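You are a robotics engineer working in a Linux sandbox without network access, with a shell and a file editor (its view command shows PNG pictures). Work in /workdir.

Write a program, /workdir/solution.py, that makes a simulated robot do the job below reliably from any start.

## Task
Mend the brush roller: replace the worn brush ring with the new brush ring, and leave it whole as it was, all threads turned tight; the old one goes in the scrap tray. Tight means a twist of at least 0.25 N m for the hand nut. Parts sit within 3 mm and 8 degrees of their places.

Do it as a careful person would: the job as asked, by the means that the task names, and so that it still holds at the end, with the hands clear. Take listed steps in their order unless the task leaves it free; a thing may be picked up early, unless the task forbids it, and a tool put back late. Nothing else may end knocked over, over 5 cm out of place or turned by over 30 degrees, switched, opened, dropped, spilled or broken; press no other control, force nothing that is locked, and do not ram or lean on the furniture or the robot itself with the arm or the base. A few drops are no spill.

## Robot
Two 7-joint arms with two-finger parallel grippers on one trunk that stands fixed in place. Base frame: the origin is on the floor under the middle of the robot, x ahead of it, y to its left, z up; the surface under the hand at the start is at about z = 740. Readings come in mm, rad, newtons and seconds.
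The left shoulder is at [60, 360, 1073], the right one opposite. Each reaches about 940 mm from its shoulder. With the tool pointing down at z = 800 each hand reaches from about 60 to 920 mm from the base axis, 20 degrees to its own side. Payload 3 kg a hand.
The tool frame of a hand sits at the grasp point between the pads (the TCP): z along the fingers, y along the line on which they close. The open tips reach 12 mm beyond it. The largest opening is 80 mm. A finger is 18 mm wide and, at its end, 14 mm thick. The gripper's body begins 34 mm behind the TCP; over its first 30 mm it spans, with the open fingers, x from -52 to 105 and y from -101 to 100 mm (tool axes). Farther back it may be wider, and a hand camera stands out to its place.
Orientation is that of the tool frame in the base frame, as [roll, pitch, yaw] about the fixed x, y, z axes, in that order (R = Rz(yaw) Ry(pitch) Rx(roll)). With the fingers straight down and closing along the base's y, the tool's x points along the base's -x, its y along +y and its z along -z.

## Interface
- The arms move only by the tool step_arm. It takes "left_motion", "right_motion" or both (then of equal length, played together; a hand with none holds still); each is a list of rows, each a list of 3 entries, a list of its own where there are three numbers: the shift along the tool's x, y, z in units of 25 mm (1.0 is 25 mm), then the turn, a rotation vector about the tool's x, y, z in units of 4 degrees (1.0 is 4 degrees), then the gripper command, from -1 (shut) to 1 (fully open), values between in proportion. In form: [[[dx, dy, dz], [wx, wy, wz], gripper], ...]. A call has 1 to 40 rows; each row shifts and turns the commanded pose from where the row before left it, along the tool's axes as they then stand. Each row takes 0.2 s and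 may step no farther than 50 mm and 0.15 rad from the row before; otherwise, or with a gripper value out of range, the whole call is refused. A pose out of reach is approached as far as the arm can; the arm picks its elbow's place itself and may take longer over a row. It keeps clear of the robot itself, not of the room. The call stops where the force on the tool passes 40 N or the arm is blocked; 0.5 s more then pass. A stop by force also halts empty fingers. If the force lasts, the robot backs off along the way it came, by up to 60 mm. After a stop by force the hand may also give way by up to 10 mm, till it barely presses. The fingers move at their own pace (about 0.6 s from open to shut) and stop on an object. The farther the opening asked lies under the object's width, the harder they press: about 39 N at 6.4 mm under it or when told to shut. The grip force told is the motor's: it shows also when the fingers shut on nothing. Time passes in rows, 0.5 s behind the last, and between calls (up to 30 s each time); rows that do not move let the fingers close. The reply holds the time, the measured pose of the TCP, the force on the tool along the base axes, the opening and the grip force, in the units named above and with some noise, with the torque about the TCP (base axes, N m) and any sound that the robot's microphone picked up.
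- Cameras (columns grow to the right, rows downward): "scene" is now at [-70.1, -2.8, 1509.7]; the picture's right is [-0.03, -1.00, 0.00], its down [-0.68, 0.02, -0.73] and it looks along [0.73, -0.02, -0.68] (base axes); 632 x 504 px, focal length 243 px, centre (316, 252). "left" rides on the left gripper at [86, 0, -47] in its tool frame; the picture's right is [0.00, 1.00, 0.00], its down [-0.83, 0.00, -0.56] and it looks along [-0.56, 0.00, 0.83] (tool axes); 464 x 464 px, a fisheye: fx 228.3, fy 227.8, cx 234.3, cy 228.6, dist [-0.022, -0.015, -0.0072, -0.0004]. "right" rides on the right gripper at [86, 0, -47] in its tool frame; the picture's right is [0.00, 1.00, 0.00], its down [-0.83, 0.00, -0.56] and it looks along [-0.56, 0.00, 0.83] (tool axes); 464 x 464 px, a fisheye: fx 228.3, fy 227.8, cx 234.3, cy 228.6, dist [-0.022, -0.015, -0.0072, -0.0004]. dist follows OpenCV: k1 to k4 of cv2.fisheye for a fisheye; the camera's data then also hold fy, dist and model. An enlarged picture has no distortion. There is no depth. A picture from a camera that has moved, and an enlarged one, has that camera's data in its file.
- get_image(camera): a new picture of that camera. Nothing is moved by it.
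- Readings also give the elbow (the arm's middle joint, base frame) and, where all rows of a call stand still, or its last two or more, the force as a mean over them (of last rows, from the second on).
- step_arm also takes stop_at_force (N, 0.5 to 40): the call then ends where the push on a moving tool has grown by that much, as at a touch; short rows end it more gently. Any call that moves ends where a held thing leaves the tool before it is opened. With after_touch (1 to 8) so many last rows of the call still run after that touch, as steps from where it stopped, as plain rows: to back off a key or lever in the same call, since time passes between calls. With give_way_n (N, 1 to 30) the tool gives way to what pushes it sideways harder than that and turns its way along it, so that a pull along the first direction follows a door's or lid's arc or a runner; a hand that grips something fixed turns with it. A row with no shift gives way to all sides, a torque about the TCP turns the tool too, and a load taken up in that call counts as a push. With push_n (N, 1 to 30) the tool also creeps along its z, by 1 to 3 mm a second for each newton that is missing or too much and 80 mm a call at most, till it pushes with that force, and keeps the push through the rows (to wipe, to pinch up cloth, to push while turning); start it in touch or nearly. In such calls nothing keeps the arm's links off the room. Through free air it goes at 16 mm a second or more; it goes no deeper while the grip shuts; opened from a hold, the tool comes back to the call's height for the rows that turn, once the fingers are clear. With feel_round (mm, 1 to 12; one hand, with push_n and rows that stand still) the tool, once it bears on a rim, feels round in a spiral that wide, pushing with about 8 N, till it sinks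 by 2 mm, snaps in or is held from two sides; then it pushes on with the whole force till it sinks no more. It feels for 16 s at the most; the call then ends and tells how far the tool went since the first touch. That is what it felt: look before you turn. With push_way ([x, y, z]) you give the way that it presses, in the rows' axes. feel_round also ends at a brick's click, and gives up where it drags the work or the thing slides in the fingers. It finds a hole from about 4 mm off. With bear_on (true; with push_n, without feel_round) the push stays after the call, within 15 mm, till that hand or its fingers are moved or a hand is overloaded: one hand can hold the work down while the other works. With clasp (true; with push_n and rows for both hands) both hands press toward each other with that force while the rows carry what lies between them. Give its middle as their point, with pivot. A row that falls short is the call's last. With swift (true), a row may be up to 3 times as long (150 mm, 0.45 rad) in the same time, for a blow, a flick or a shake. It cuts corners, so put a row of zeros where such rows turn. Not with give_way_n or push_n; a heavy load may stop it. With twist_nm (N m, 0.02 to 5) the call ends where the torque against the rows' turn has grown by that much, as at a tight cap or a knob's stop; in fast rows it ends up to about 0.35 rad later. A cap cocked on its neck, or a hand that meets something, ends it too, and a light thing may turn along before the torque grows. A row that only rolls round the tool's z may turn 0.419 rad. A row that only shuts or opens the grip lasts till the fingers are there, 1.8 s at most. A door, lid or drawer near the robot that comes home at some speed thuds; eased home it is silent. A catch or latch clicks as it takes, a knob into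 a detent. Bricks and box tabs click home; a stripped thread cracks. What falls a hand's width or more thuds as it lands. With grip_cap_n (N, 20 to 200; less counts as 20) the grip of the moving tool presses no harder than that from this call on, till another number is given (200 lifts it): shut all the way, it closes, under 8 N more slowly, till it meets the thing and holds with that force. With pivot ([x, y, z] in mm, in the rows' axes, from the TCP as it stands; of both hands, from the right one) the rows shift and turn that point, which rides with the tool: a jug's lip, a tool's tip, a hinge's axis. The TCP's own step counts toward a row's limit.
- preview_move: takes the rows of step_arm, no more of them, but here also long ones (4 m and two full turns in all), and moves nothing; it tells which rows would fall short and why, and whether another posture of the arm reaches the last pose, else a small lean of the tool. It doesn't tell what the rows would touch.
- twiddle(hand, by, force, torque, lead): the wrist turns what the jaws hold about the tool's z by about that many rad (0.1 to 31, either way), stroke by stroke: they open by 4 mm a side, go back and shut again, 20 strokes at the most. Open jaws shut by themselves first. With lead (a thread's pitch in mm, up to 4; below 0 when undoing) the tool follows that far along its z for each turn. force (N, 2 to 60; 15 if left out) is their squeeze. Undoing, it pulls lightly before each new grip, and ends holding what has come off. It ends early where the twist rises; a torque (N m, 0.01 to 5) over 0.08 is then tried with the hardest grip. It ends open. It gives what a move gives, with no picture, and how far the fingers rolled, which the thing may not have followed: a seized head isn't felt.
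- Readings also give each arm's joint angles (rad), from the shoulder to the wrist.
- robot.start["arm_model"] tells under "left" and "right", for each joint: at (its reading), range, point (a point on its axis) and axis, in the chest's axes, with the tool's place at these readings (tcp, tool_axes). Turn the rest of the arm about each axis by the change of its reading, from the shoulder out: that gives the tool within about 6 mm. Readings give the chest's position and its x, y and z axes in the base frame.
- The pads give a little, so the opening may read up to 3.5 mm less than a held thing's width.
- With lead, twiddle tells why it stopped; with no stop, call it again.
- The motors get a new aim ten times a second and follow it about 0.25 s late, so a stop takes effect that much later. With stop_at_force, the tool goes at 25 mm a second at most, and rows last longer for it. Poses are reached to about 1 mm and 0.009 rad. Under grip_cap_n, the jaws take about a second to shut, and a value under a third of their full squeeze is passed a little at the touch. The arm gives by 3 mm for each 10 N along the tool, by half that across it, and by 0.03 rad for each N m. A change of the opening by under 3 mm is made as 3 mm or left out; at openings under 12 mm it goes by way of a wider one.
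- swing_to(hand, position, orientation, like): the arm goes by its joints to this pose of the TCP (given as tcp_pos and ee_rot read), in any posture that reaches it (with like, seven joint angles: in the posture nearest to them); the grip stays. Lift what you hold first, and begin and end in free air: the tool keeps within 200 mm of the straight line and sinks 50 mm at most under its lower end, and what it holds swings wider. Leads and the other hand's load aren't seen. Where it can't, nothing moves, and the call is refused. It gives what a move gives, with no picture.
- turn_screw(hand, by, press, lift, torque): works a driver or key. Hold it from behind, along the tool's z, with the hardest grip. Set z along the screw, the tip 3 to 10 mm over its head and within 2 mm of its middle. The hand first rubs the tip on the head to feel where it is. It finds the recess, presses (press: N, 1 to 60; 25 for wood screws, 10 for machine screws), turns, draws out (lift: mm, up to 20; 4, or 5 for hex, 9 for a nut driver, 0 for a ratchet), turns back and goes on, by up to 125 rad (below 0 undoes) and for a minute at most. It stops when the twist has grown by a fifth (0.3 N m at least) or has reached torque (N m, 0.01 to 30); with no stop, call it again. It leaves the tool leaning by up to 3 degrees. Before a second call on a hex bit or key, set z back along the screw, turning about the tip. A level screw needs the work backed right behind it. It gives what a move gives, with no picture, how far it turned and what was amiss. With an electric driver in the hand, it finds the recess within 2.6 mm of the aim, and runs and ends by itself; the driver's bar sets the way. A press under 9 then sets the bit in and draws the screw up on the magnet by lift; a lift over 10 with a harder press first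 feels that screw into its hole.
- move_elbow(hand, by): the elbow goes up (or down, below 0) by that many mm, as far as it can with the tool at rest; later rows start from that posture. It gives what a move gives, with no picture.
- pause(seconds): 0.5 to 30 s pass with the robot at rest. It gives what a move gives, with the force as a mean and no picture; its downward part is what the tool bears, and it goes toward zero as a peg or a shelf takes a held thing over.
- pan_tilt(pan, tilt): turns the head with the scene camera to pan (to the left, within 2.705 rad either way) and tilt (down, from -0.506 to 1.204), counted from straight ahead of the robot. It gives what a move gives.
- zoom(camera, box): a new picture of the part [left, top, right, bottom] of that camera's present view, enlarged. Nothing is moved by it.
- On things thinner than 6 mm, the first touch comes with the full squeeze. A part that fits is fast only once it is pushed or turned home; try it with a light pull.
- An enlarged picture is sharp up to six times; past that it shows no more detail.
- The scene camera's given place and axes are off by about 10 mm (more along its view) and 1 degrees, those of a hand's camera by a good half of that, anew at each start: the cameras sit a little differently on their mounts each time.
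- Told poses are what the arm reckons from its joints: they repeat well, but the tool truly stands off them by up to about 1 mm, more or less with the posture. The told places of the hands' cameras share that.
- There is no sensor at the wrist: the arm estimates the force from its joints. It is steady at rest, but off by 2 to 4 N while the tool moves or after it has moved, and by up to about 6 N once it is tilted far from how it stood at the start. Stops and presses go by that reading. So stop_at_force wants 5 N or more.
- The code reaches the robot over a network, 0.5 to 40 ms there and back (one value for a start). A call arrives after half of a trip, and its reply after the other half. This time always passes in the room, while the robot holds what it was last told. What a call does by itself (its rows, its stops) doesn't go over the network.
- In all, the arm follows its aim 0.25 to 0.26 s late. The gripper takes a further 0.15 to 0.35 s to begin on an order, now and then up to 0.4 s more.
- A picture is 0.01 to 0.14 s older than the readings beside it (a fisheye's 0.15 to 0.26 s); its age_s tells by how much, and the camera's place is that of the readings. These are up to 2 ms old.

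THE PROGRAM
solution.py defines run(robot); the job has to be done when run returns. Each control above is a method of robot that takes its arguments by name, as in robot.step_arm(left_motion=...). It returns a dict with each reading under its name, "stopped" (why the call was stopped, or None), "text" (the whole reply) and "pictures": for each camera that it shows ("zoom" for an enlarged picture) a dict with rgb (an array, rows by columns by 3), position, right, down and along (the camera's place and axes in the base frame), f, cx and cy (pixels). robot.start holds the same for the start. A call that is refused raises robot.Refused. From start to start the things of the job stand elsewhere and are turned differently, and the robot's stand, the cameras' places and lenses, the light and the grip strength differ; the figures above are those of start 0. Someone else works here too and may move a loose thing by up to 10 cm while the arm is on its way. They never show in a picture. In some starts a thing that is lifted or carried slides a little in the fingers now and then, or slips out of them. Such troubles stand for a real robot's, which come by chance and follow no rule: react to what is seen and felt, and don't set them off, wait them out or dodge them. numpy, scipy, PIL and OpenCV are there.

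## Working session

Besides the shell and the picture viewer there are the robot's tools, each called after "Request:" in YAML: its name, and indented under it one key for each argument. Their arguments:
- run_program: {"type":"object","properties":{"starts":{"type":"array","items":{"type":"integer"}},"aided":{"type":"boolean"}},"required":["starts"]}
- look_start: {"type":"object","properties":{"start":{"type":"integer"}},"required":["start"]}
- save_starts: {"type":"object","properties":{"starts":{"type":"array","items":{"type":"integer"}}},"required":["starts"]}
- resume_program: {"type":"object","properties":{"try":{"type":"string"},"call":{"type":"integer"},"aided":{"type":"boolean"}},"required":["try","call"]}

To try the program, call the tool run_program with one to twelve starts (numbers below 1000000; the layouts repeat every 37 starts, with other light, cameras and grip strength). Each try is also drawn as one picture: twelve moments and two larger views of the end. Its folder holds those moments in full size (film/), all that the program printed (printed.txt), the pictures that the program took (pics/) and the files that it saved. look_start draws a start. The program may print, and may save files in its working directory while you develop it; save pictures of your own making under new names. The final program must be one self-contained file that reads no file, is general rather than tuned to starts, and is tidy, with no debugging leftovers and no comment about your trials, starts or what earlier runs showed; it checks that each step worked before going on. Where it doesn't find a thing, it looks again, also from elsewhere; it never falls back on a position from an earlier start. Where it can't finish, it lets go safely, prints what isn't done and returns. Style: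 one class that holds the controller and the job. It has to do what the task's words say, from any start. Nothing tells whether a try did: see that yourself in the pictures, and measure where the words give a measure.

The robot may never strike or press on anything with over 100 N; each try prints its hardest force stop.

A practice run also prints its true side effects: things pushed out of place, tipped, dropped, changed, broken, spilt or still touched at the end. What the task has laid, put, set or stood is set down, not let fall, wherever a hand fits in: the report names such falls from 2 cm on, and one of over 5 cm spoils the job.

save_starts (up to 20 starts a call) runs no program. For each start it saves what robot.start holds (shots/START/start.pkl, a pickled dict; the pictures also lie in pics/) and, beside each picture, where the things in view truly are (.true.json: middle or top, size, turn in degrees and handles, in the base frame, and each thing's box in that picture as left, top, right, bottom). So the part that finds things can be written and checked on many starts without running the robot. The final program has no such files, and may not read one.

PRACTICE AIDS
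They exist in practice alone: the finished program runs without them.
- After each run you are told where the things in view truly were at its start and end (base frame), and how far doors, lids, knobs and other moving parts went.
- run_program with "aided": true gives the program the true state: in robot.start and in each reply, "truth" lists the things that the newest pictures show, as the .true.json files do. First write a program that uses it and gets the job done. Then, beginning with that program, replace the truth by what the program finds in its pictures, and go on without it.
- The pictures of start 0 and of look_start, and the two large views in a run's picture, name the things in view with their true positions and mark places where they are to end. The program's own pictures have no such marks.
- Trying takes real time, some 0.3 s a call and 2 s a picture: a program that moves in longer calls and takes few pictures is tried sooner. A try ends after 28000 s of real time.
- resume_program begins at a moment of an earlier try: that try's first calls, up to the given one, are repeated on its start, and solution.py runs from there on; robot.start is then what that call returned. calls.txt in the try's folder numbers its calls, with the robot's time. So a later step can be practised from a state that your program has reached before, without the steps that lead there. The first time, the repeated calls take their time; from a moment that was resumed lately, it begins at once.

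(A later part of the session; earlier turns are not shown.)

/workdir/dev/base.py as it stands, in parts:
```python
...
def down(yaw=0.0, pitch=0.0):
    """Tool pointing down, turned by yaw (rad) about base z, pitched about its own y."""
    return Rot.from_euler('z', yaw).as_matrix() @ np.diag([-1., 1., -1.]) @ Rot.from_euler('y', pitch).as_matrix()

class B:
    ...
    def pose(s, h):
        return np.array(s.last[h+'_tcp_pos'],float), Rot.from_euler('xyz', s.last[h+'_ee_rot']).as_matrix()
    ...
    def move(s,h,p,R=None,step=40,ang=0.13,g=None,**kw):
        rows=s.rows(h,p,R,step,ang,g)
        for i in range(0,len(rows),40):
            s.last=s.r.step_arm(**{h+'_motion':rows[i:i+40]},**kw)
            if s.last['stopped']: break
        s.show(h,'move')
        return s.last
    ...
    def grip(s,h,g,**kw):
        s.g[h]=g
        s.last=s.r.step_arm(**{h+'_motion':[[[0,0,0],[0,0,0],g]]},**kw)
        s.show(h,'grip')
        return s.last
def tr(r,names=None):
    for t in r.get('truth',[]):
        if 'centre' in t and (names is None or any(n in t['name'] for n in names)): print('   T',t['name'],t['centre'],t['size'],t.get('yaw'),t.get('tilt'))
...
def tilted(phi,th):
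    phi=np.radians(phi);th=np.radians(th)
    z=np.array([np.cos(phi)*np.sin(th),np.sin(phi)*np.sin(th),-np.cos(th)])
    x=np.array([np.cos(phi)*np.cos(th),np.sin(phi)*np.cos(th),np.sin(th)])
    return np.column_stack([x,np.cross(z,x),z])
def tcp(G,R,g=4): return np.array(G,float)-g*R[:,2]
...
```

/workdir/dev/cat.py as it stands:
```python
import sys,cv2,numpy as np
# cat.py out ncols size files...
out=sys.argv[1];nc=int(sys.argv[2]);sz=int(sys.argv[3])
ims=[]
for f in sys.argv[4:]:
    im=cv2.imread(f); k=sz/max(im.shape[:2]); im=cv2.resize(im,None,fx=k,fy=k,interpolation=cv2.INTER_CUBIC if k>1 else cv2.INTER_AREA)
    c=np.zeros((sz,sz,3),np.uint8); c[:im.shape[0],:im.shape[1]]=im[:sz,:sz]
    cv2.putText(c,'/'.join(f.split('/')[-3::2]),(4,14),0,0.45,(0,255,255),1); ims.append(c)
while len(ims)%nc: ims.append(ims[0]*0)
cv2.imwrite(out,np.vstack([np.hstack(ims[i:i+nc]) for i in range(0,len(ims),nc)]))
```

```bash
cd /workdir; D=$(ls -d runs/* | tail -1); cut -c1-170 $D/printed.txt | grep -v "1002\.\|1001\.\|1003\."; cd $D/pics;  python3 /workdir/dev/cat.py /workdir/v.png 5 380 $(ls *zoom.png | tail -20)
```

```text
move right t 243.5 [646.4, -169.6, 999.3] [3.14, 0.968, -1.573] F [0.7, 0.0, 2.7] M [-0.5, 0.21, -0.09] gap 80.0 0.0 stop None
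move left t 244.4 [646.4, 39.3, 1040.2] [3.14, 0.002, 3.142] F [1.5, -0.5, -2.3] M [-0.14, 0.11, 0.05] gap 64.0 0.0 stop None
move left t 251.1 [646.9, 42.6, 933.0] [-3.135, -0.872, -1.577] F [0.5, 0.5, 2.3] M [-0.08, 0.0, -0.01] gap 64.0 0.0 stop None
move left t 252.4 [647.3, 42.4, 914.0] [3.138, -0.873, -1.569] F [-0.4, -2.5, -0.5] M [-0.16, -0.1, -0.06] gap 64.0 0.0 stop None
grip left t 254.4 [647.2, 42.7, 914.0] [3.138, -0.873, -1.569] F [-1.5, -2.5, -0.2] M [-0.09, -0.17, -0.08] gap 37.8 38.8 stop None
   T end disc [647.0, 40.0, 902.0] [84.0, 84.0, 16.0] -90.0 0
   T end disc [647.0, 41.0, 991.0] [84.0, 84.0, 16.0] -90.0 0
move left t 261.4 [521.4, -37.7, 864.6] [-3.116, -0.868, -1.595] F [-3.3, -3.2, -1.1] M [-0.08, -0.47, -0.15] gap 37.8 38.9 stop stopped in row 5 (left hand): the force o
move left t 262.6 [521.4, -38.2, 863.1] [-3.1, -0.867, -1.609] F [-2.2, -2.7, -1.0] M [0.01, -0.4, -0.1] gap 37.8 39.0 stop stopped in row 3 (left hand): the force on the
grip left t 263.7 [521.4, -38.6, 863.6] [-3.112, -0.869, -1.601] F [-3.7, -1.8, 2.1] M [-0.22, -0.37, -0.03] gap 63.8 0.0 stop None
move left t 264.7 [523.9, -40.0, 853.6] [-2.983, -0.836, -1.698] F [0.8, 0.3, -0.7] M [-0.17, 0.23, -0.22] gap 63.8 0.1 stop stopped in row 2 (left hand): the force on th
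   T end disc [521.0, -43.0, 748.0] [84.0, 84.0, 16.0] -91.0 0
move left t 271.4 [647.0, 42.9, 916.0] [-3.14, -0.874, -1.567] F [1.8, 0.0, 0.6] M [-0.2, -0.09, -0.09] gap 63.8 0.0 stop None
move left t 272.7 [646.9, 43.3, 897.7] [3.14, -0.874, -1.572] F [0.9, -0.3, -0.9] M [-0.21, -0.12, -0.05] gap 63.8 0.1 stop None
grip left t 274.6 [647.2, 43.1, 897.7] [3.14, -0.874, -1.571] F [0.5, 0.2, -1.2] M [-0.31, -0.02, -0.03] gap 41.2 39.1 stop None
   T brush ring [647.0, 40.0, 790.0] [94.0, 94.0, 32.0] -90.0 0
   T brush ring [732.0, 191.0, 756.0] [94.0, 94.0, 32.0] 142.0 0
   T brush ring [647.0, 40.0, 878.0] [94.0, 94.0, 32.0] -91.0 0
   T worn brush ring [647.0, 40.0, 834.0] [94.0, 94.0, 32.0] -90.0 0
   T brush ring [647.0, 40.0, 790.0] [94.0, 94.0, 32.0] -90.0 0
   T brush ring [732.0, 191.0, 756.0] [94.0, 94.0, 32.0] 142.0 0
   T brush ring [646.0, 40.0, 983.0] [94.0, 94.0, 32.0] -91.0 0
   T worn brush ring [647.0, 40.0, 834.0] [94.0, 94.0, 32.0] -90.0 0
move left t 283.2 [400.4, -136.5, 789.6] [3.14, -0.874, -1.571] F [-1.9, -1.9, -0.7] M [-0.14, -0.13, 0.15] gap 41.2 38.8 stop None
move left t 285.1 [400.9, -136.9, 775.7] [3.14, -0.874, -1.571] F [2.9, -1.9, -0.1] M [-0.21, 0.13, -0.17] gap 41.2 38.5 stop stopped in row 6 (left hand): the force on t
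grip left t 286.2 [400.9, -136.9, 775.7] [3.14, -0.874, -1.571] F [2.8, -2.0, -0.4] M [-0.2, 0.12, -0.18] gap 64.2 0.1 stop None
move left t 287.1 [400.1, -136.7, 833.9] [-3.134, -0.869, -1.573] F [-0.8, -1.6, -1.0] M [-0.17, -0.1, 0.06] gap 64.2 0.0 stop None
   T brush ring [647.0, 40.0, 790.0] [94.0, 94.0, 32.0] -90.0 0
   T brush ring [732.0, 191.0, 756.0] [94.0, 94.0, 32.0] 142.0 0
   T brush ring [401.0, -140.0, 756.0] [94.0, 94.0, 32.0] -91.0 0
   T worn brush ring [647.0, 40.0, 834.0] [94.0, 94.0, 32.0] -90.0 0
move left t 296.0 [646.5, 43.0, 884.1] [-3.136, -0.869, -1.574] F [-0.5, 0.2, -0.7] M [-0.25, 0.05, 0.08] gap 72.2 0.1 stop None
move left t 297.4 [647.6, 43.8, 865.2] [3.133, -0.878, -1.566] F [-0.4, 0.4, -1.1] M [-0.38, -0.06, 0.0] gap 72.2 0.1 stop None
grip left t 299.0 [647.6, 43.8, 865.3] [3.133, -0.878, -1.566] F [-0.6, 0.5, -1.1] M [-0.4, -0.04, -0.02] gap 49.0 39.2 stop None
   T spacer [647.0, 40.0, 812.0] [50.0, 50.0, 12.0] -90.0 0
   T spacer [648.0, 40.0, 856.0] [50.0, 50.0, 12.0] -91.0 0
   T spacer [647.0, 40.0, 812.0] [50.0, 50.0, 12.0] -90.0 0
   T spacer [646.0, 38.0, 994.0] [50.0, 50.0, 12.0] -91.0 1
move left t 308.8 [400.7, -27.2, 770.0] [3.14, -0.878, -1.569] F [1.8, -0.9, -0.7] M [-0.18, 0.25, -0.25] gap 49.0 38.7 stop None
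move left t 310.6 [400.1, -27.7, 755.5] [3.138, -0.871, -1.569] F [0.8, 0.5, -1.7] M [-0.51, 0.16, -0.16] gap 49.0 38.8 stop stopped in row 6 (left hand): the force on th
grip left t 311.8 [400.0, -27.7, 755.4] [3.138, -0.871, -1.569] F [0.9, 0.6, -2.6] M [-0.5, 0.15, -0.17] gap 72.0 0.0 stop None
move left t 312.7 [399.4, -26.1, 814.9] [3.14, -0.871, -1.566] F [0.4, -0.6, -1.7] M [-0.22, 0.05, -0.24] gap 72.0 0.0 stop None
   T spacer [647.0, 40.0, 812.0] [50.0, 50.0, 12.0] -90.0 0
   T spacer [400.0, -32.0, 746.0] [50.0, 50.0, 12.0] -91.0 0
move left t 316.6 [647.0, 44.7, 1000.6] [-3.139, -1.084, -1.571] F [1.5, -1.5, -1.2] M [-0.25, -0.03, -0.13] gap 64.0 0.0 stop None
move left t 322.3 [646.6, 42.9, 872.7] [-3.138, -1.084, -1.573] F [0.6, 0.8, -0.1] M [-0.31, 0.12, -0.09] gap 64.0 0.1 stop None
move left t 323.6 [646.6, 43.2, 853.7] [-3.138, -1.084, -1.573] F [0.2, -1.0, -0.6] M [-0.14, 0.02, -0.03] gap 64.0 0.0 stop None
grip left t 325.3 [646.6, 43.2, 853.8] [-3.139, -1.084, -1.571] F [0.1, -1.1, -0.5] M [-0.14, 0.02, -0.03] gap 41.2 38.5 stop None
   T worn brush ring [647.0, 40.0, 834.0] [94.0, 94.0, 32.0] -90.0 0
   T worn brush ring [648.0, 40.0, 982.0] [94.0, 94.0, 32.0] -90.0 1
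move left t 335.4 [399.1, 72.7, 789.3] [3.14, -1.085, -1.569] F [-0.6, -0.6, -0.3] M [-0.21, 0.14, 0.13] gap 41.2 38.9 stop None
move left t 337.1 [400.1, 73.1, 776.0] [3.138, -1.084, -1.569] F [0.5, -2.1, -0.5] M [-0.07, 0.0, -0.05] gap 41.2 38.9 stop stopped in row 6 (left hand): the force on the
grip left t 338.2 [400.1, 73.1, 775.9] [3.138, -1.084, -1.569] F [0.4, -2.1, -0.4] M [-0.05, -0.01, -0.05] gap 64.2 0.0 stop None
move left t 339.2 [400.6, 73.8, 833.7] [3.136, -1.082, -1.567] F [0.4, -0.7, -1.3] M [-0.23, 0.0, -0.1] gap 64.2 0.2 stop None
   T worn brush ring [400.0, 70.0, 756.0] [94.0, 94.0, 32.0] -90.0 0
```

View /workdir/v.png

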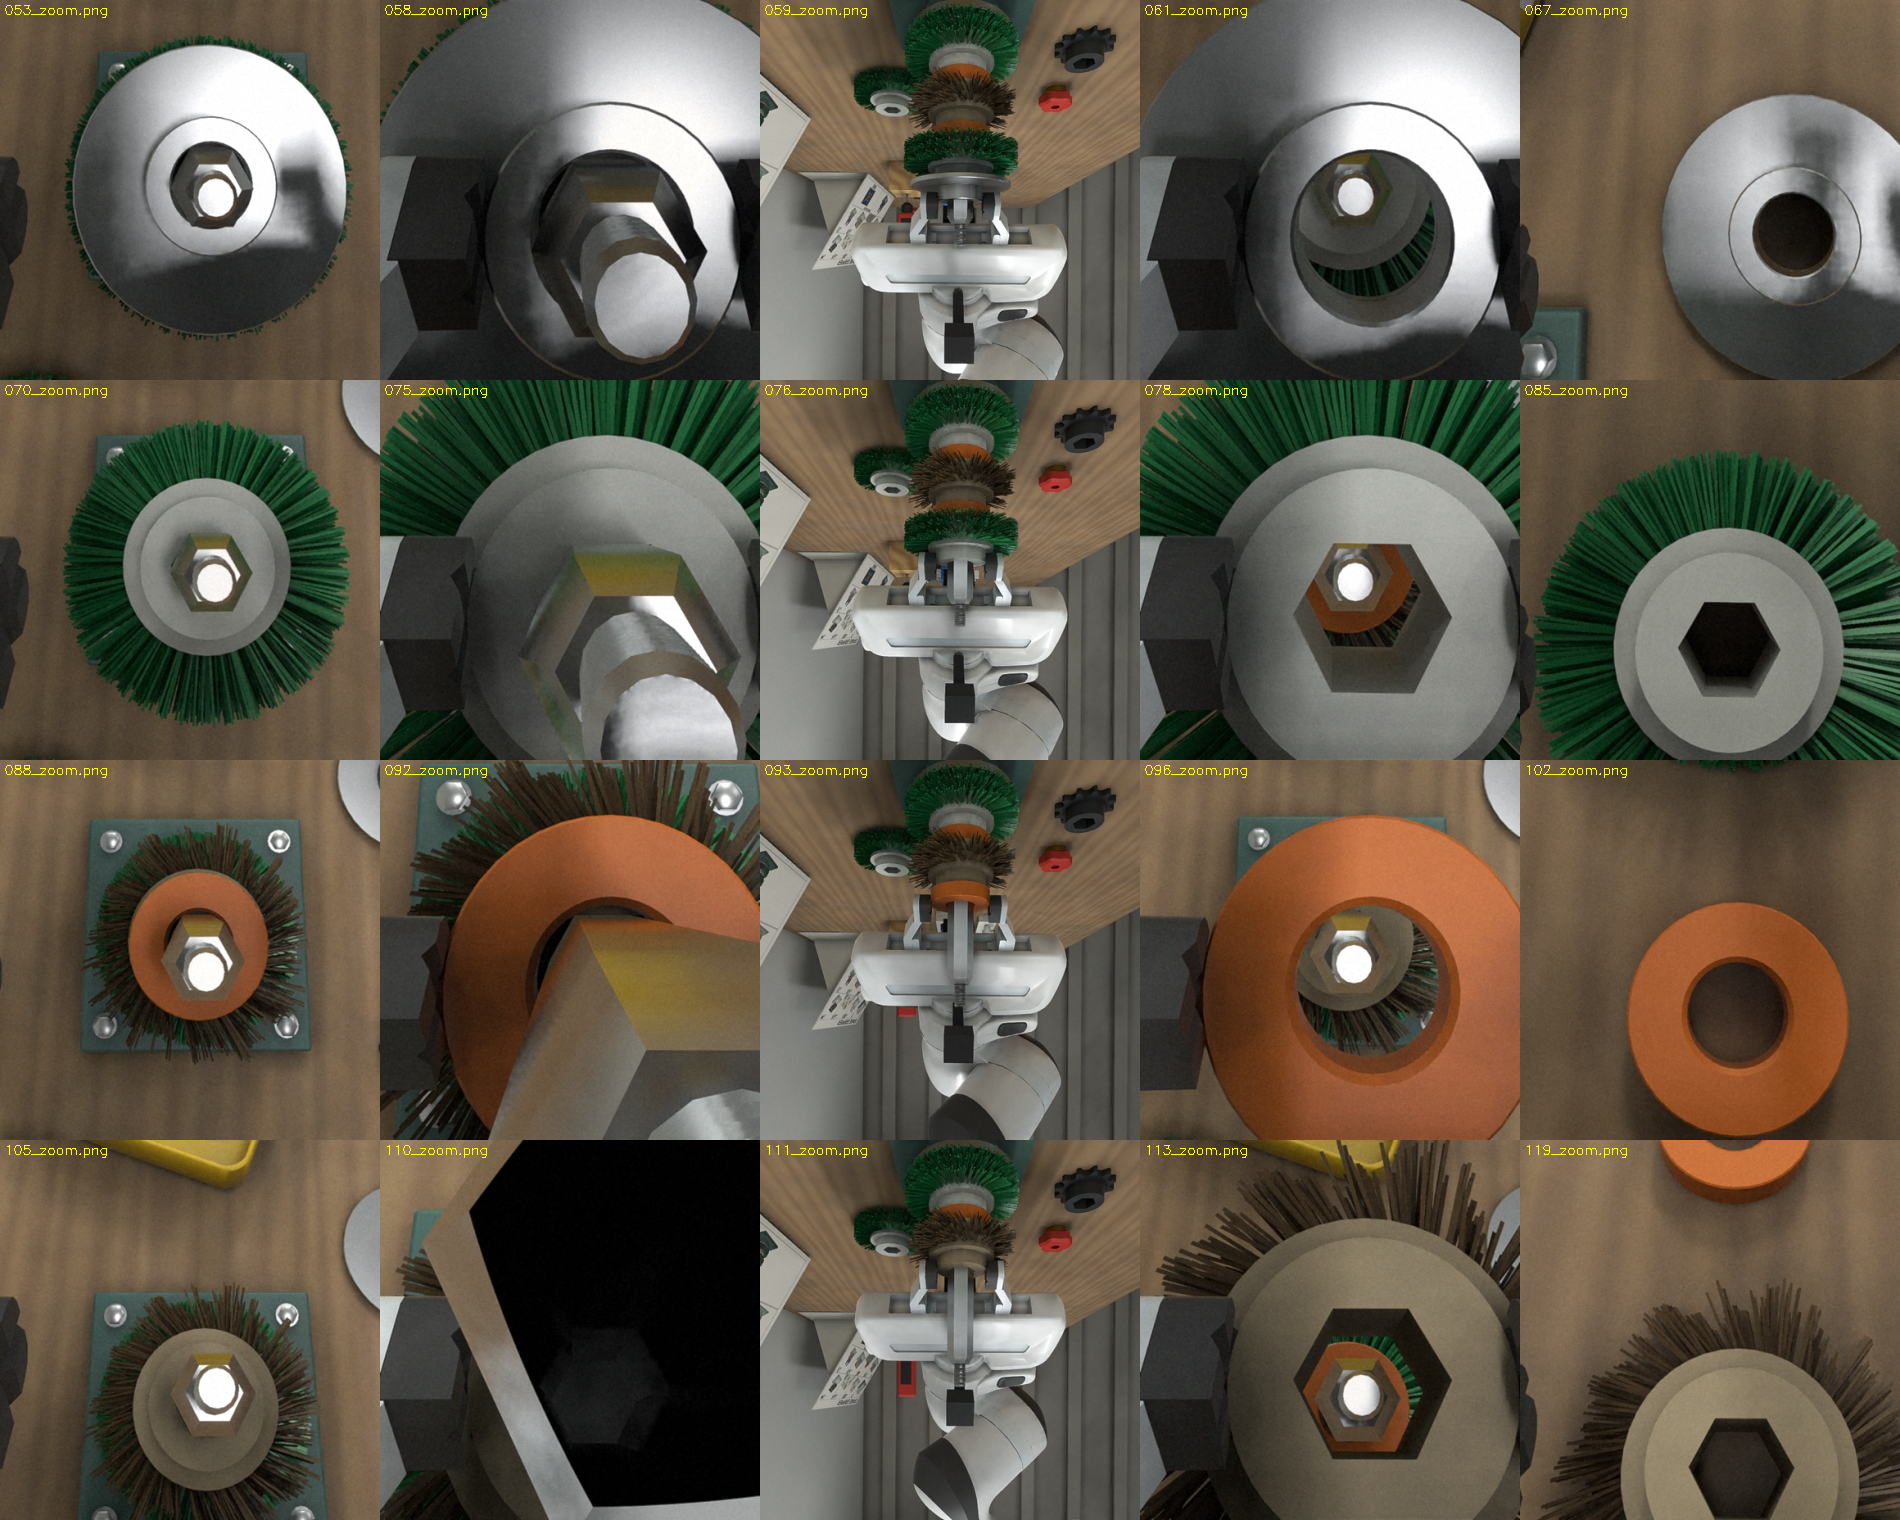

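```bash
cd /workdir
tail -2 runs/010_start0/calls.txt; cat dev/base.py > solution.py; cat >> solution.py <<'E'
def brief(b,r=None):
    l=b.last; print('   z',l['left_tcp_pos'],'F',l['left_ft_force'],'M',l['left_moment'],'stop',(l['stopped'] or '')[:30])
def run(robot):
    b=B(robot); b.g['left']=0.6; b.show=lambda *a:None
    R=tilted(-98,62)
    b.move('left',tcp([500,200,1050],R),R)
    b.move('left',tcp([732,230,1050],R),R)
    b.move('left',tcp([732,191,820],R),R)
    b.move('left',tcp([732,191,773.5],R),R,step=5,stop_at_force=8)
    b.grip('left',-1); brief(b)
    b.move('left',tcp([732,191,1010],R),R)
    R=tilted(-90,62)
    b.move('left',tcp([647,40,1000],R),R)
    for dx,dy,e in [(0,0,0),(0,0,2),(0,0,4),(0,0,7),(0,0,12),(2,0,0),(0,2,0),(0,-3,0),(3.5,0,2)]:
        R=tilted(-90+e,62)
        b.move('left',tcp([647+dx,40+dy,1000],R),R)
        r=robot.zoom(camera='left',box=[184,260,304,380])
        print(dx,dy,e,[ (t['centre'],t['yaw'],t['tilt']) for t in r['truth'] if 'centre' in t and t['centre'][2]>900 and 'ring' in t['name']])
        b.move('left',tcp([647+dx,40+dy,935],R),R,step=3,stop_at_force=10); brief(b)
        r=robot.zoom(camera='left',box=[184,260,304,380])
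        print('     ',[ (t['centre'],t['yaw'],t['tilt']) for t in r['truth'] if 'centre' in t and t['centre'][2]>900 and 'ring' in t['name']])
        b.move('left',tcp([647+dx,40+dy,1000],R),R,step=10)
E
```

```text
105 340.7 s step_arm
106 340.8 s get_image
```

Request:
resume_program:
  try: "runs/010_start0"
  call: 105
  aided: true

```text
start 0: the program ran to its end; ended at 419 s after 52 calls; force stops 2, the hardest at 55 N; side effects: brush ring is still touched; picture: runs/011_start0/film.png
truly, at the start (base frame, mm): brush ring middle [647.0, 40.0, 790.0], turned -90.0 degrees; brush ring middle [732.0, 191.0, 756.0], turned 142.0 degrees; brush ring middle [647.0, 40.0, 878.0], turned -90.0 degrees; end disc middle [647.0, 40.0, 902.0], turned -90.0 degrees; sprocket middle [647.0, 40.0, 920.0], turned -90.0 degrees; hand nut middle [647.0, 40.0, 941.0], turned -90.0 degrees; worn brush ring middle [647.0, 40.0, 834.0], turned -90.0 degrees; scrap tray top [665.0, -179.0, 744.0], turned -111.0 degrees; soft finger middle [666.0, 508.0, 797.0], turned -90.0 degrees; scrap tray middle [665.0, -179.0, 757.0], turned -111.0 degrees
truly, at the end (base frame, mm): brush ring middle [647.0, 40.0, 790.0], turned -90.0 degrees; spacer middle [647.0, 40.0, 812.0], turned -90.0 degrees; brush ring middle [651.0, 43.0, 983.0], turned 152.0 degrees; spacer middle [400.0, -32.0, 746.0], turned -91.0 degrees; brush ring middle [401.0, -140.0, 756.0], turned -91.0 degrees; end disc middle [521.0, -43.0, 748.0], turned -91.0 degrees; sprocket middle [521.0, 100.0, 750.0], turned -90.0 degrees; hand nut middle [521.0, 199.0, 751.0], turned -91.0 degrees; worn brush ring middle [400.0, 70.0, 756.0], turned -90.0 degrees; scrap tray top [665.0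, -179.0, 744.0], turned -111.0 degrees; scrap tray middle [665.0, -179.0, 757.0], turned -111.0 degrees; leaflet middle [979.0, 86.0, 873.0], turned -89.0 degrees
truly, parts that move: way bar (green end pushed in: it drives in; red: o slides from -5 (shut) to 5 (open) mm: 5 at the start, 5 to 5 on the way, 5 at the end
   z [732.8, 193.9, 775.4] F [0.1, -0.9, -0.6] M [-0.08, -0.08, -0.04] stop 
0 0 0 [([647.0, 41.0, 983.0], 150.0, 0)]
   z [647.9, 43.3, 937.1] F [0.8, -1.7, -0.5] M [-0.05, 0.07, 0.04] stop 
      [([647.0, 40.0, 918.0], 150.0, 1)]
0 0 2 [([646.0, 41.0, 983.0], 152.0, 0)]
   z [647.3, 43.1, 937.1] F [-1.1, -2.4, -1.6] M [-0.12, -0.13, 0.11] stop 
      [([647.0, 40.0, 918.0], 152.0, 0)]
0 0 4 [([647.0, 41.0, 982.0], 154.0, 0)]
   z [647.2, 43.1, 937.2] F [0.3, -0.5, 0.7] M [-0.09, 0.25, -0.06] stop 
      [([647.0, 40.0, 918.0], 154.0, 0)]
0 0 7 [([646.0, 40.0, 982.0], 157.0, 0)]
   z [647.0, 43.3, 956.6] F [0.3, 1.0, 0.7] M [-0.34, 0.03, -0.11] stop stopped in row 18 (left hand):
      [([647.0, 40.0, 937.0], 157.0, 0)]
0 0 12 [([647.0, 41.0, 982.0], 162.0, 0)]
   z [646.7, 43.3, 957.3] F [-0.5, -1.4, 0.3] M [-0.25, 0.04, 0.16] stop stopped in row 18 (left hand):
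      [([647.0, 40.0, 938.0], 162.0, 0)]
2 0 0 [([648.0, 40.0, 982.0], 150.0, 0)]
   z [647.8, 43.0, 936.8] F [-4.6, -1.4, -0.8] M [-0.07, 0.11, 0.06] stop 
      [([648.0, 40.0, 917.0], 150.0, 1)]
0 2 0 [([647.0, 42.0, 983.0], 150.0, 0)]
   z [647.0, 44.0, 937.0] F [1.2, -2.5, -0.8] M [-0.25, 0.07, -0.02] stop 
      [([647.0, 40.0, 918.0], 150.0, 0)]
0 -3 0 [([647.0, 37.0, 983.0], 150.0, 1)]
   z [647.6, 41.9, 939.7] F [-3.7, 3.6, 4.6] M [-0.17, 0.13, 0.05] stop 
      [([647.0, 40.0, 921.0], 150.0, 4)]
3.5 0 2 [([650.0, 41.0, 982.0], 152.0, 4)]
   z [649.2, 41.5, 959.1] F [-3.9, -0.3, 0.3] M [-0.21, 0.2, -0.14] stop stopped in row 17 (left hand):
      [([649.0, 39.0, 940.0], 152.0, 4)]
```

```bash
cd /workdir; D=$(ls -d runs/* | tail -1); head -14 $D/printed.txt
```

```text
   z [732.8, 193.9, 775.4] F [0.1, -0.9, -0.6] M [-0.08, -0.08, -0.04] stop 
0 0 0 [([647.0, 41.0, 983.0], 150.0, 0)]
   z [647.9, 43.3, 937.1] F [0.8, -1.7, -0.5] M [-0.05, 0.07, 0.04] stop 
      [([647.0, 40.0, 918.0], 150.0, 1)]
0 0 2 [([646.0, 41.0, 983.0], 152.0, 0)]
   z [647.3, 43.1, 937.1] F [-1.1, -2.4, -1.6] M [-0.12, -0.13, 0.11] stop 
      [([647.0, 40.0, 918.0], 152.0, 0)]
0 0 4 [([647.0, 41.0, 982.0], 154.0, 0)]
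   z [647.2, 43.1, 937.2] F [0.3, -0.5, 0.7] M [-0.09, 0.25, -0.06] stop 
      [([647.0, 40.0, 918.0], 154.0, 0)]
0 0 7 [([646.0, 40.0, 982.0], 157.0, 0)]
   z [647.0, 43.3, 956.6] F [0.3, 1.0, 0.7] M [-0.34, 0.03, -0.11] stop stopped in row 18 (left hand):
      [([647.0, 40.0, 937.0], 157.0, 0)]
0 0 12 [([647.0, 41.0, 982.0], 162.0, 0)]
```

```bash
cd /workdir
cat dev/base.py > solution.py; cat >> solution.py <<'E'
def brief(b,robot):
    print('  ',[l for l in b.last['text'].split('\n') if not l.startswith(('right','chest','head','left_elbow','left_joint'))])
    r=robot.zoom(camera='left',box=[134,230,334,430]); tr(r,['nut'])
def run(robot):
    b=B(robot); b.g['left']=-1; b.show=lambda *a:None
    p,R=b.pose('left')
    b.move('left',[647,40.5,985],R)
    for dx in [3,1.5,0]:
        b.move('left',[647+dx,40.5,985],down())
        b.move('left',[647+dx,40.5,945],down(),step=3,stop_at_force=6); brief(b,robot)
        b.last=robot.step_arm(left_motion=[[[0,0,0],[0,0,0],-1]]*3,push_n=8,feel_round=4); brief(b,robot)
        if dx: b.move('left',[647+dx,40.5,985],down())
    for i in range(5):
        b.last=r=robot.twiddle(hand='left',by=31,force=30,lead=1.5,torque=0.5); brief(b,robot)
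        if r['stopped']: break
E
```

```text
(no output)
```

Request:
resume_program:
  try: "runs/006_start0"
  call: 11
  aided: true

```text
start 0: the program ran to its end; ended at 415 s after 24 calls; force stops 0; side effects: none; picture: runs/012_start0/film.png
truly, at the start (base frame, mm): brush ring middle [647.0, 40.0, 790.0], turned -90.0 degrees; brush ring middle [732.0, 191.0, 756.0], turned 142.0 degrees; brush ring middle [647.0, 40.0, 878.0], turned -90.0 degrees; end disc middle [647.0, 40.0, 902.0], turned -90.0 degrees; sprocket middle [647.0, 40.0, 920.0], turned -90.0 degrees; hand nut middle [647.0, 40.0, 941.0], turned -90.0 degrees; worn brush ring middle [647.0, 40.0, 834.0], turned -90.0 degrees; scrap tray top [665.0, -179.0, 744.0], turned -111.0 degrees; soft finger middle [666.0, 508.0, 797.0], turned -90.0 degrees; scrap tray middle [665.0, -179.0, 757.0], turned -111.0 degrees
truly, at the end (base frame, mm): brush ring middle [647.0, 40.0, 790.0], turned -90.0 degrees; spacer middle [647.0, 40.0, 812.0], turned -90.0 degrees; brush ring middle [732.0, 191.0, 756.0], turned 142.0 degrees; brush ring middle [647.0, 40.0, 878.0], turned -90.0 degrees; end disc middle [647.0, 40.0, 902.0], turned -90.0 degrees; sprocket middle [647.0, 40.0, 920.0], turned -90.0 degrees; hand nut middle [647.0, 40.0, 941.0], turned -137.0 degrees; worn brush ring middle [647.0, 40.0, 834.0], turned -90.0 degrees; scrap tray top [665.0, -179.0, 744.0], turned -111.0 degrees; scrap tray middle [665.0, -179.0, 757.0], turned -111.0 degrees; leaflet middle [979.0, 86.0, 873.0], turned -89.0 degrees
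[-0.18, 0.09, 0.06]', 'left_finger_gap: 40.0', 'left_finger_force: 37.7', "left joints allow a turn about the tool's z of: [4.538, -2.094]", 'the left tool went since the first touch: [-0.1, 0.0, -0.1]']
   T hand nut [647.0, 40.0, 950.0] [41.0, 41.0, 23.0] -91.0 0
   ['clock: 243.6', 'left_tcp_pos: [646.9, 40.7, 963.0]', 'left_ee_rot: [3.141, -0.005, -3.141]', 'left_ft_force: [0.6, 1.3, -0.3]', 'left_moment: [-0.19, 0.11, 0.16]', 'left_finger_gap: 40.0', 'left_finger_force: 37.5', "left joints allow a turn about the tool's z of: [4.538, -1.745]", "stopped in row 8 (left hand): the force on the tool changed by as much as was asked; the commanded pose now lies on the row's line, as far along as the tool got"]
   T hand nut [647.0, 40.0, 950.0] [41.0, 41.0, 23.0] -92.0 0
   ['clock: 251.6', 'left_tcp_pos: [646.8, 40.7, 962.9]', 'left_ee_rot: [3.141, 0.003, 3.133]', 'left_ft_force: [0.2, 2.5, 0.4]', 'left_mean force: [1.88, 1.91, 6.65]', 'left_moment: [-0.31, 0.08, 0.27]', 'left_finger_gap: 40.0', 'left_finger_force: 37.8', "left joints allow a turn about the tool's z of: [4.538, -1.745]", 'the left tool went since the first touch: [-0.1, 0.0, 0.0]', 'stopped in row 3 (left hand): it sank and bears again, or is held from two sides; the commanded pose is now the measured one']
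   T hand nut [647.0, 40.0, 950.0] [41.0, 41.0, 23.0] -92.0 0
   ['clock: 320.4', 'left_tcp_pos: [647.3, 40.5, 958.0]', 'left_ee_rot: [3.14, -0.002, -1.054]', 'left_ft_force: [0.3, 0.3, -1.1]', 'left_mean force: [0.28, 0.44, -1.1]', 'left_moment: [-0.23, 0.13, 0.03]', 'left_finger_gap: 61.2', 'left_finger_force: 0.1', 'fingers rolled: 19.897', 'strokes: 7']
   T hand nut [647.0, 40.0, 946.0] [41.0, 41.0, 23.0] -153.0 0
   ['clock: 388.4', 'left_tcp_pos: [647.0, 40.6, 955.1]', 'left_ee_rot: [3.136, 0.004, -1.065]', 'left_ft_force: [0.7, 0.0, -0.4]', 'left_mean force: [0.71, 0.07, -0.44]', 'left_moment: [-0.08, 0.21, 0.05]', 'left_finger_gap: 61.2', 'left_finger_force: 0.0', 'fingers rolled: 15.708', 'strokes: 6']
   T hand nut [647.0, 40.0, 942.0] [41.0, 41.0, 23.0] 27.0 0
   ['clock: 415.4', 'left_tcp_pos: [646.9, 40.6, 954.3]', 'left_ee_rot: [3.139, 0.0, -0.016]', 'left_ft_force: [2.7, 0.9, -1.7]', 'left_mean force: [2.54, 1.03, -1.72]', 'left_moment: [-0.15, 0.19, 0.12]', 'left_finger_gap: 61.2', 'left_finger_force: 0.0', 'fingers rolled: 2.356', 'strokes: 3', 'stopped: the twist at the wrist rose to the torque asked for']
   T hand nut [647.0, 40.0, 941.0] [41.0, 41.0, 23.0] -137.0 0
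```

```bash
cd /workdir; D=$(ls -d runs/* | tail -1); head -12 $D/printed.txt | sed "s/left_//g"
```

```text
   ['clock: 213.3', 'tcp_pos: [649.6, 40.8, 969.1]', 'ee_rot: [3.142, -0.002, -3.142]', 'ft_force: [0.4, 0.8, -0.4]', 'moment: [-0.37, 0.16, 0.1]', 'finger_gap: 40.2', 'finger_force: 37.9', "left joints allow a turn about the tool's z of: [4.538, -1.745]", "stopped in row 7 (left hand): the force on the tool changed by as much as was asked; the commanded pose now lies on the row's line, as far along as the tool got"]
   T hand nut [650.0, 40.0, 960.0] [41.0, 41.0, 23.0] -91.0 0
   ['clock: 217.0', 'tcp_pos: [647.3, 40.8, 960.1]', 'ee_rot: [-3.138, -0.004, 3.142]', 'ft_force: [0.7, 1.4, -1.0]', 'mean force: [-0.65, 2.06, 4.5]', 'moment: [-0.28, 0.09, 0.09]', 'finger_gap: 40.2', 'finger_force: 38.6', "left joints allow a turn about the tool's z of: [4.538, -1.745]", 'the left tool went since the first touch: [-2.6, -0.1, -9.0]', 'stopped in row 3 (left hand): it sank and bears again, or is held from two sides; the commanded pose is now the measured one']
   T hand nut [647.0, 40.0, 950.0] [41.0, 41.0, 23.0] -91.0 0
   ['clock: 222.2', 'tcp_pos: [647.7, 40.4, 968.7]', 'ee_rot: [3.14, 0.007, -3.141]', 'ft_force: [1.6, 2.5, -1.0]', 'moment: [-0.36, 0.15, 0.03]', 'finger_gap: 40.0', 'finger_force: 37.3', "left joints allow a turn about the tool's z of: [4.538, -1.745]", "stopped in row 8 (left hand): the force on the tool changed by as much as was asked; the commanded pose now lies on the row's line, as far along as the tool got"]
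   T hand nut [648.0, 40.0, 958.0] [41.0, 41.0, 23.0] -91.0 0
   ['clock: 239.9', 'tcp_pos: [647.1, 40.6, 961.6]', 'ee_rot: [3.138, 0.011, -3.135]', 'ft_force: [3.5, 2.8, 7.2]', 'mean force: [2.42, 1.48, 6.3]', 'moment: [-0.18, 0.09, 0.06]', 'finger_gap: 40.0', 'finger_force: 37.7', "left joints allow a turn about the tool's z of: [4.538, -2.094]", 'the left tool went since the first touch: [-0.1, 0.0, -0.1]']
   T hand nut [647.0, 40.0, 950.0] [41.0, 41.0, 23.0] -91.0 0
   ['clock: 243.6', 'tcp_pos: [646.9, 40.7, 963.0]', 'ee_rot: [3.141, -0.005, -3.141]', 'ft_force: [0.6, 1.3, -0.3]', 'moment: [-0.19, 0.11, 0.16]', 'finger_gap: 40.0', 'finger_force: 37.5', "left joints allow a turn about the tool's z of: [4.538, -1.745]", "stopped in row 8 (left hand): the force on the tool changed by as much as was asked; the commanded pose now lies on the row's line, as far along as the tool got"]
   T hand nut [647.0, 40.0, 950.0] [41.0, 41.0, 23.0] -92.0 0
   ['clock: 251.6', 'tcp_pos: [646.8, 40.7, 962.9]', 'ee_rot: [3.141, 0.003, 3.133]', 'ft_force: [0.2, 2.5, 0.4]', 'mean force: [1.88, 1.91, 6.65]', 'moment: [-0.31, 0.08, 0.27]', 'finger_gap: 40.0', 'finger_force: 37.8', "left joints allow a turn about the tool's z of: [4.538, -1.745]", 'the left tool went since the first touch: [-0.1, 0.0, 0.0]', 'stopped in row 3 (left hand): it sank and bears again, or is held from two sides; the commanded pose is now the measured one']
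   T hand nut [647.0, 40.0, 950.0] [41.0, 41.0, 23.0] -92.0 0
```

```bash
cd /workdir
tail -2 runs/012_start0/calls.txt; cat dev/base.py > solution.py; cat >> solution.py <<'E'
def run(robot):
    b=B(robot); b.g['left']=0.5; b.show=lambda *a:None
    b.move('left',[647,40.5,953],down(np.radians(-137+90+180-60)))
    def rep(t):
        r=robot.pause(seconds=0.6); z=robot.zoom(camera='left',box=[184,230,284,330])
        print(t,round(np.degrees(r['left_ee_rot'][2]),1),r['left_moment'][2],r['left_finger_gap'],[x['yaw'] for x in z['truth'] if 'nut' in x['name']], r.get('sound',''))
    rep('open'); b.grip('left',-1); rep('shut')
    for a,n in [(2,8),(-4,6),(-10,5),(5,14)]:
        for i in range(n):
            robot.step_arm(left_motion=[[[0,0,0],[0,0,a/8],-1]]*2); rep(a)
E
```

```text
34 415.4 s twiddle
35 415.4 s zoom
```

Request:
resume_program:
  try: "runs/012_start0"
  call: 34
  aided: true

```text
start 0: the program ran to its end; ended at 493 s after 105 calls; force stops 0; side effects: hand nut is still touched; picture: runs/013_start0/film.png
truly, at the start (base frame, mm): brush ring middle [647.0, 40.0, 790.0], turned -90.0 degrees; brush ring middle [732.0, 191.0, 756.0], turned 142.0 degrees; brush ring middle [647.0, 40.0, 878.0], turned -90.0 degrees; end disc middle [647.0, 40.0, 902.0], turned -90.0 degrees; sprocket middle [647.0, 40.0, 920.0], turned -90.0 degrees; hand nut middle [647.0, 40.0, 941.0], turned -90.0 degrees; worn brush ring middle [647.0, 40.0, 834.0], turned -90.0 degrees; scrap tray top [665.0, -179.0, 744.0], turned -111.0 degrees; soft finger middle [666.0, 508.0, 797.0], turned -90.0 degrees; scrap tray middle [665.0, -179.0, 757.0], turned -111.0 degrees
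truly, at the end (base frame, mm): brush ring middle [647.0, 40.0, 790.0], turned -90.0 degrees; brush ring middle [732.0, 191.0, 756.0], turned 142.0 degrees; brush ring middle [647.0, 40.0, 878.0], turned -90.0 degrees; end disc middle [647.0, 40.0, 902.0], turned -90.0 degrees; sprocket middle [647.0, 40.0, 920.0], turned -90.0 degrees; hand nut middle [647.0, 40.0, 941.0], turned -134.0 degrees; worn brush ring middle [647.0, 40.0, 834.0], turned -90.0 degrees; scrap tray top [665.0, -179.0, 744.0], turned -111.0 degrees; scrap tray middle [665.0, -179.0, 757.0], turned -111.0 degrees; leaflet middle [979.0, 86.0, 873.0], turned -89.0 degrees
open -94.0 0.16 61.2 [-137.0] 
shut -93.6 0.24 39.0 [-137.0] 
2 -93.7 0.13 39.0 [-137.0] 
2 -93.7 0.16 39.0 [-137.0] 
2 -93.8 0.47 39.0 [-137.0] 
2 -93.8 0.22 39.0 [-137.0] 
2 -93.8 0.03 39.0 [-137.0] 
2 -93.8 0.12 39.0 [-137.0] 
2 -93.9 0.2 39.0 [-137.0] 
2 -93.9 0.2 39.0 [-138.0] 
-4 -90.7 -0.34 39.0 [-136.0] 
-4 -86.6 0.05 39.0 [-132.0] 
-4 -82.7 -0.46 39.0 [-129.0] 
-4 -78.6 -0.07 39.0 [-125.0] 
-4 -74.6 -0.23 39.0 [-121.0] 
-4 -70.6 0.05 39.0 [-117.0] 
-10 -60.8 -0.03 39.0 [-107.0] 
-10 -50.8 -0.08 39.0 [-97.0] 
-10 -40.5 0.1 39.0 [-87.0] 
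-10 -30.7 -0.05 39.0 [-77.0] 
-10 -20.7 0.12 39.0 [-67.0] 
5 -25.4 -0.05 39.0 [-71.0] 
5 -30.2 -0.06 39.0 [-76.0] 
5 -35.2 0.03 39.0 [-81.0] 
5 -40.3 0.02 39.0 [-86.0] 
5 -45.3 0.0 39.0 [-91.0] 
5 -50.2 -0.02 39.0 [-96.0] 
5 -55.3 0.1 39.0 [-101.0] 
5 -60.2 0.1 39.0 [-106.0] 
5 -65.1 0.16 39.0 [-111.0] 
5 -70.0 0.32 39.0 [-115.0] 
5 -75.1 0.21 39.0 [-120.0] 
5 -79.9 0.09 39.0 [-125.0] 
5 -84.9 0.46 39.0 [-130.0] 
5 -89.5 0.64 39.0 [-134.0]
```

```bash
cd /workdir
cat > dev/coarse.py <<'E'
import pickle,json,cv2,numpy as np,sys
def truth(s):
    th={}
    for c in ['scene','left','right']:
        for t in json.load(open(f'shots/{s}/pics/000_{c}.true.json'))['things']:
            p=t.get('centre',t.get('top'))
            if t['name']=='hand nut': th['roller']=p
            if t['name']=='brush ring' and p[2]<770: th['ring']=p
            if t['name']=='scrap tray': th['tray']=p; th['tray_yaw']=t['yaw']
    return th
if __name__=='__main__':
  import matplotlib
E
python3 - <<'E'
import sys; sys.path.insert(0,'/workdir/dev')
import os; os.chdir('/workdir')
import pickle,cv2,numpy as np
from coarse import truth
out=[]
for s in [0,3,7,9,10,20,25,32]:
    pic=pickle.load(open(f'shots/{s}/start.pkl','rb'))['pictures']['scene']
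    R=np.column_stack([pic['right'],pic['down'],pic['along']])
    X,Y=np.meshgrid(np.arange(1150,200,-4.),np.arange(800,-800,-4.),indexing='ij')
    d=(np.dstack([X,Y,X*0+740])-pic['position'])@R
    u=(pic['cx']+pic['f']*d[...,0]/d[...,2]).astype('f4');v=(pic['cy']+pic['f']*d[...,1]/d[...,2]).astype('f4')
    im=cv2.remap(pic['rgb'],u,v,cv2.INTER_LINEAR)
    L=np.log(cv2.GaussianBlur(im.astype('f4'),(0,0),0.7)+8)
    ch=np.dstack([L[...,0]-L[...,1],L[...,2]-L[...,1]])
    mid=(abs(Y)<300)&(X>400)&(X<800)
    w=np.median(ch[mid],axis=0); wl=np.median(L[...,1][mid])
    dd=np.linalg.norm(ch-w,axis=2)
    print(s,pic['f'],w.round(2),wl.round(2),np.percentile(dd[mid],[50,75]).round(3))
    m=np.dstack([np.clip(dd*800,0,255)]*3).astype('u1')
    out.append(np.vstack([im[...,::-1],m]))
cv2.imwrite('v.png',np.vstack([np.hstack(out[:4]),np.hstack(out[4:])]))
E
```

```text
0 243.0 [ 0.17 -0.26] 4.72 [0.021 0.185]
3 252.6 [ 0.22 -0.3 ] 4.89 [0.016 0.032]
7 307.9 [ 0.12 -0.22] 4.89 [0.016 0.027]
9 251.0 [ 0.28 -0.32] 4.76 [0.019 0.188]
10 235.6 [ 0.28 -0.31] 4.93 [0.014 0.025]
20 324.8 [ 0.18 -0.25] 4.79 [0.013 0.023]
25 237.8 [ 0.16 -0.23] 4.98 [0.017 0.101]
32 256.8 [ 0.22 -0.28] 4.89 [0.016 0.033]
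```

View /workdir/v.png

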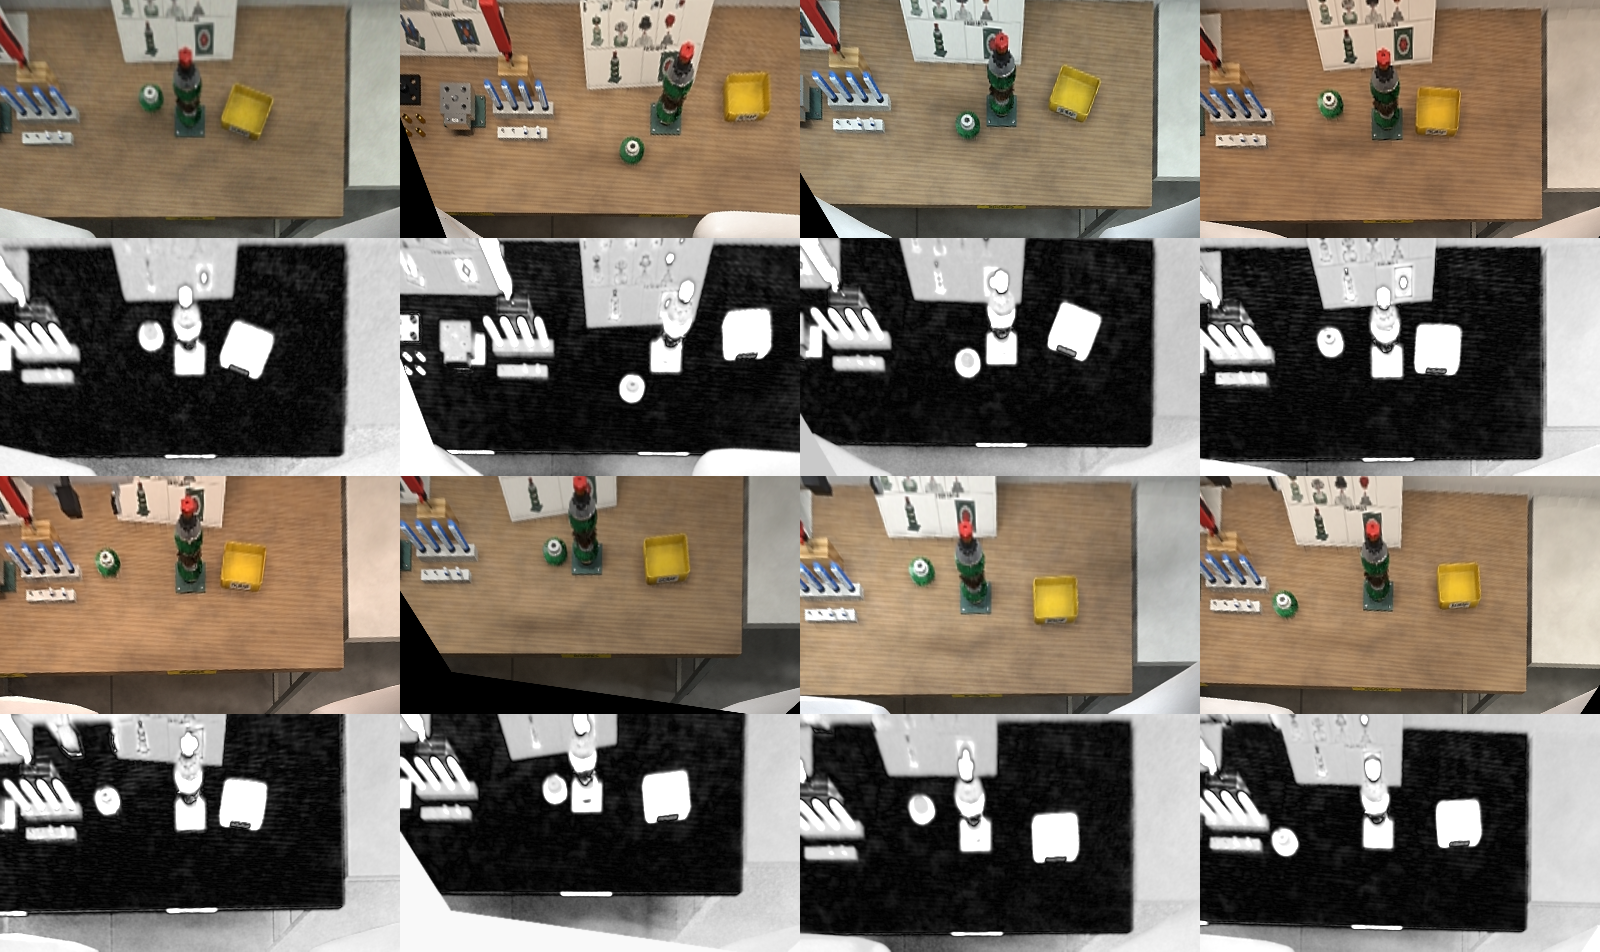

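```bash
cd /workdir; cat > dev/rect.py <<'E'
import sys,json,cv2,numpy as np
def load(f):
    c=json.load(open(f[:-4]+'.json')); c['rgb']=cv2.imread(f)[...,::-1].copy()
    for k in ('position','right','down','along'): c[k]=np.array(c[k])
    return c
def rect(c,ctr,half,step,fix=np.zeros(3)):
    R=np.column_stack([c['right'],c['down'],c['along']]); t=np.arange(-half,half,step)
    X,Y=np.meshgrid(ctr[0]+t,ctr[1]+t,indexing='ij')
    d=(np.dstack([X,Y,X*0+ctr[2]])-c['position']-R@fix)@R
    return cv2.remap(c['rgb'],(c['cx']+c['f']*d[...,0]/d[...,2]).astype('f4'),(c['cy']+c['f']*d[...,1]/d[...,2]).astype('f4'),cv2.INTER_CUBIC)
if __name__=='__main__':
    out=[]
    for f,ctr,half in [('runs/004_start0/pics/015_zoom.png',(647,44,953),30),('runs/007_start0/pics/044_zoom.png',(521,104,746),36),('runs/010_start0/pics/105_zoom.png',(645,40,930),20)]:
        st=2*half/600; im=(255*(rect(load(f),ctr,half,st)/255.)**0.6).astype('u1')[...,::-1].copy()
        for k in range(-half//5*5,half+1,5):
            p=int((k+half)/st); cv2.line(im,(p,0),(p,600),(255,255,0),1); cv2.line(im,(0,p),(600,p),(255,255,0),1)
        out.append(im)
    cv2.imwrite('v.png',np.hstack(out))
E
python3 dev/rect.py
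```

```text
(no output)
```

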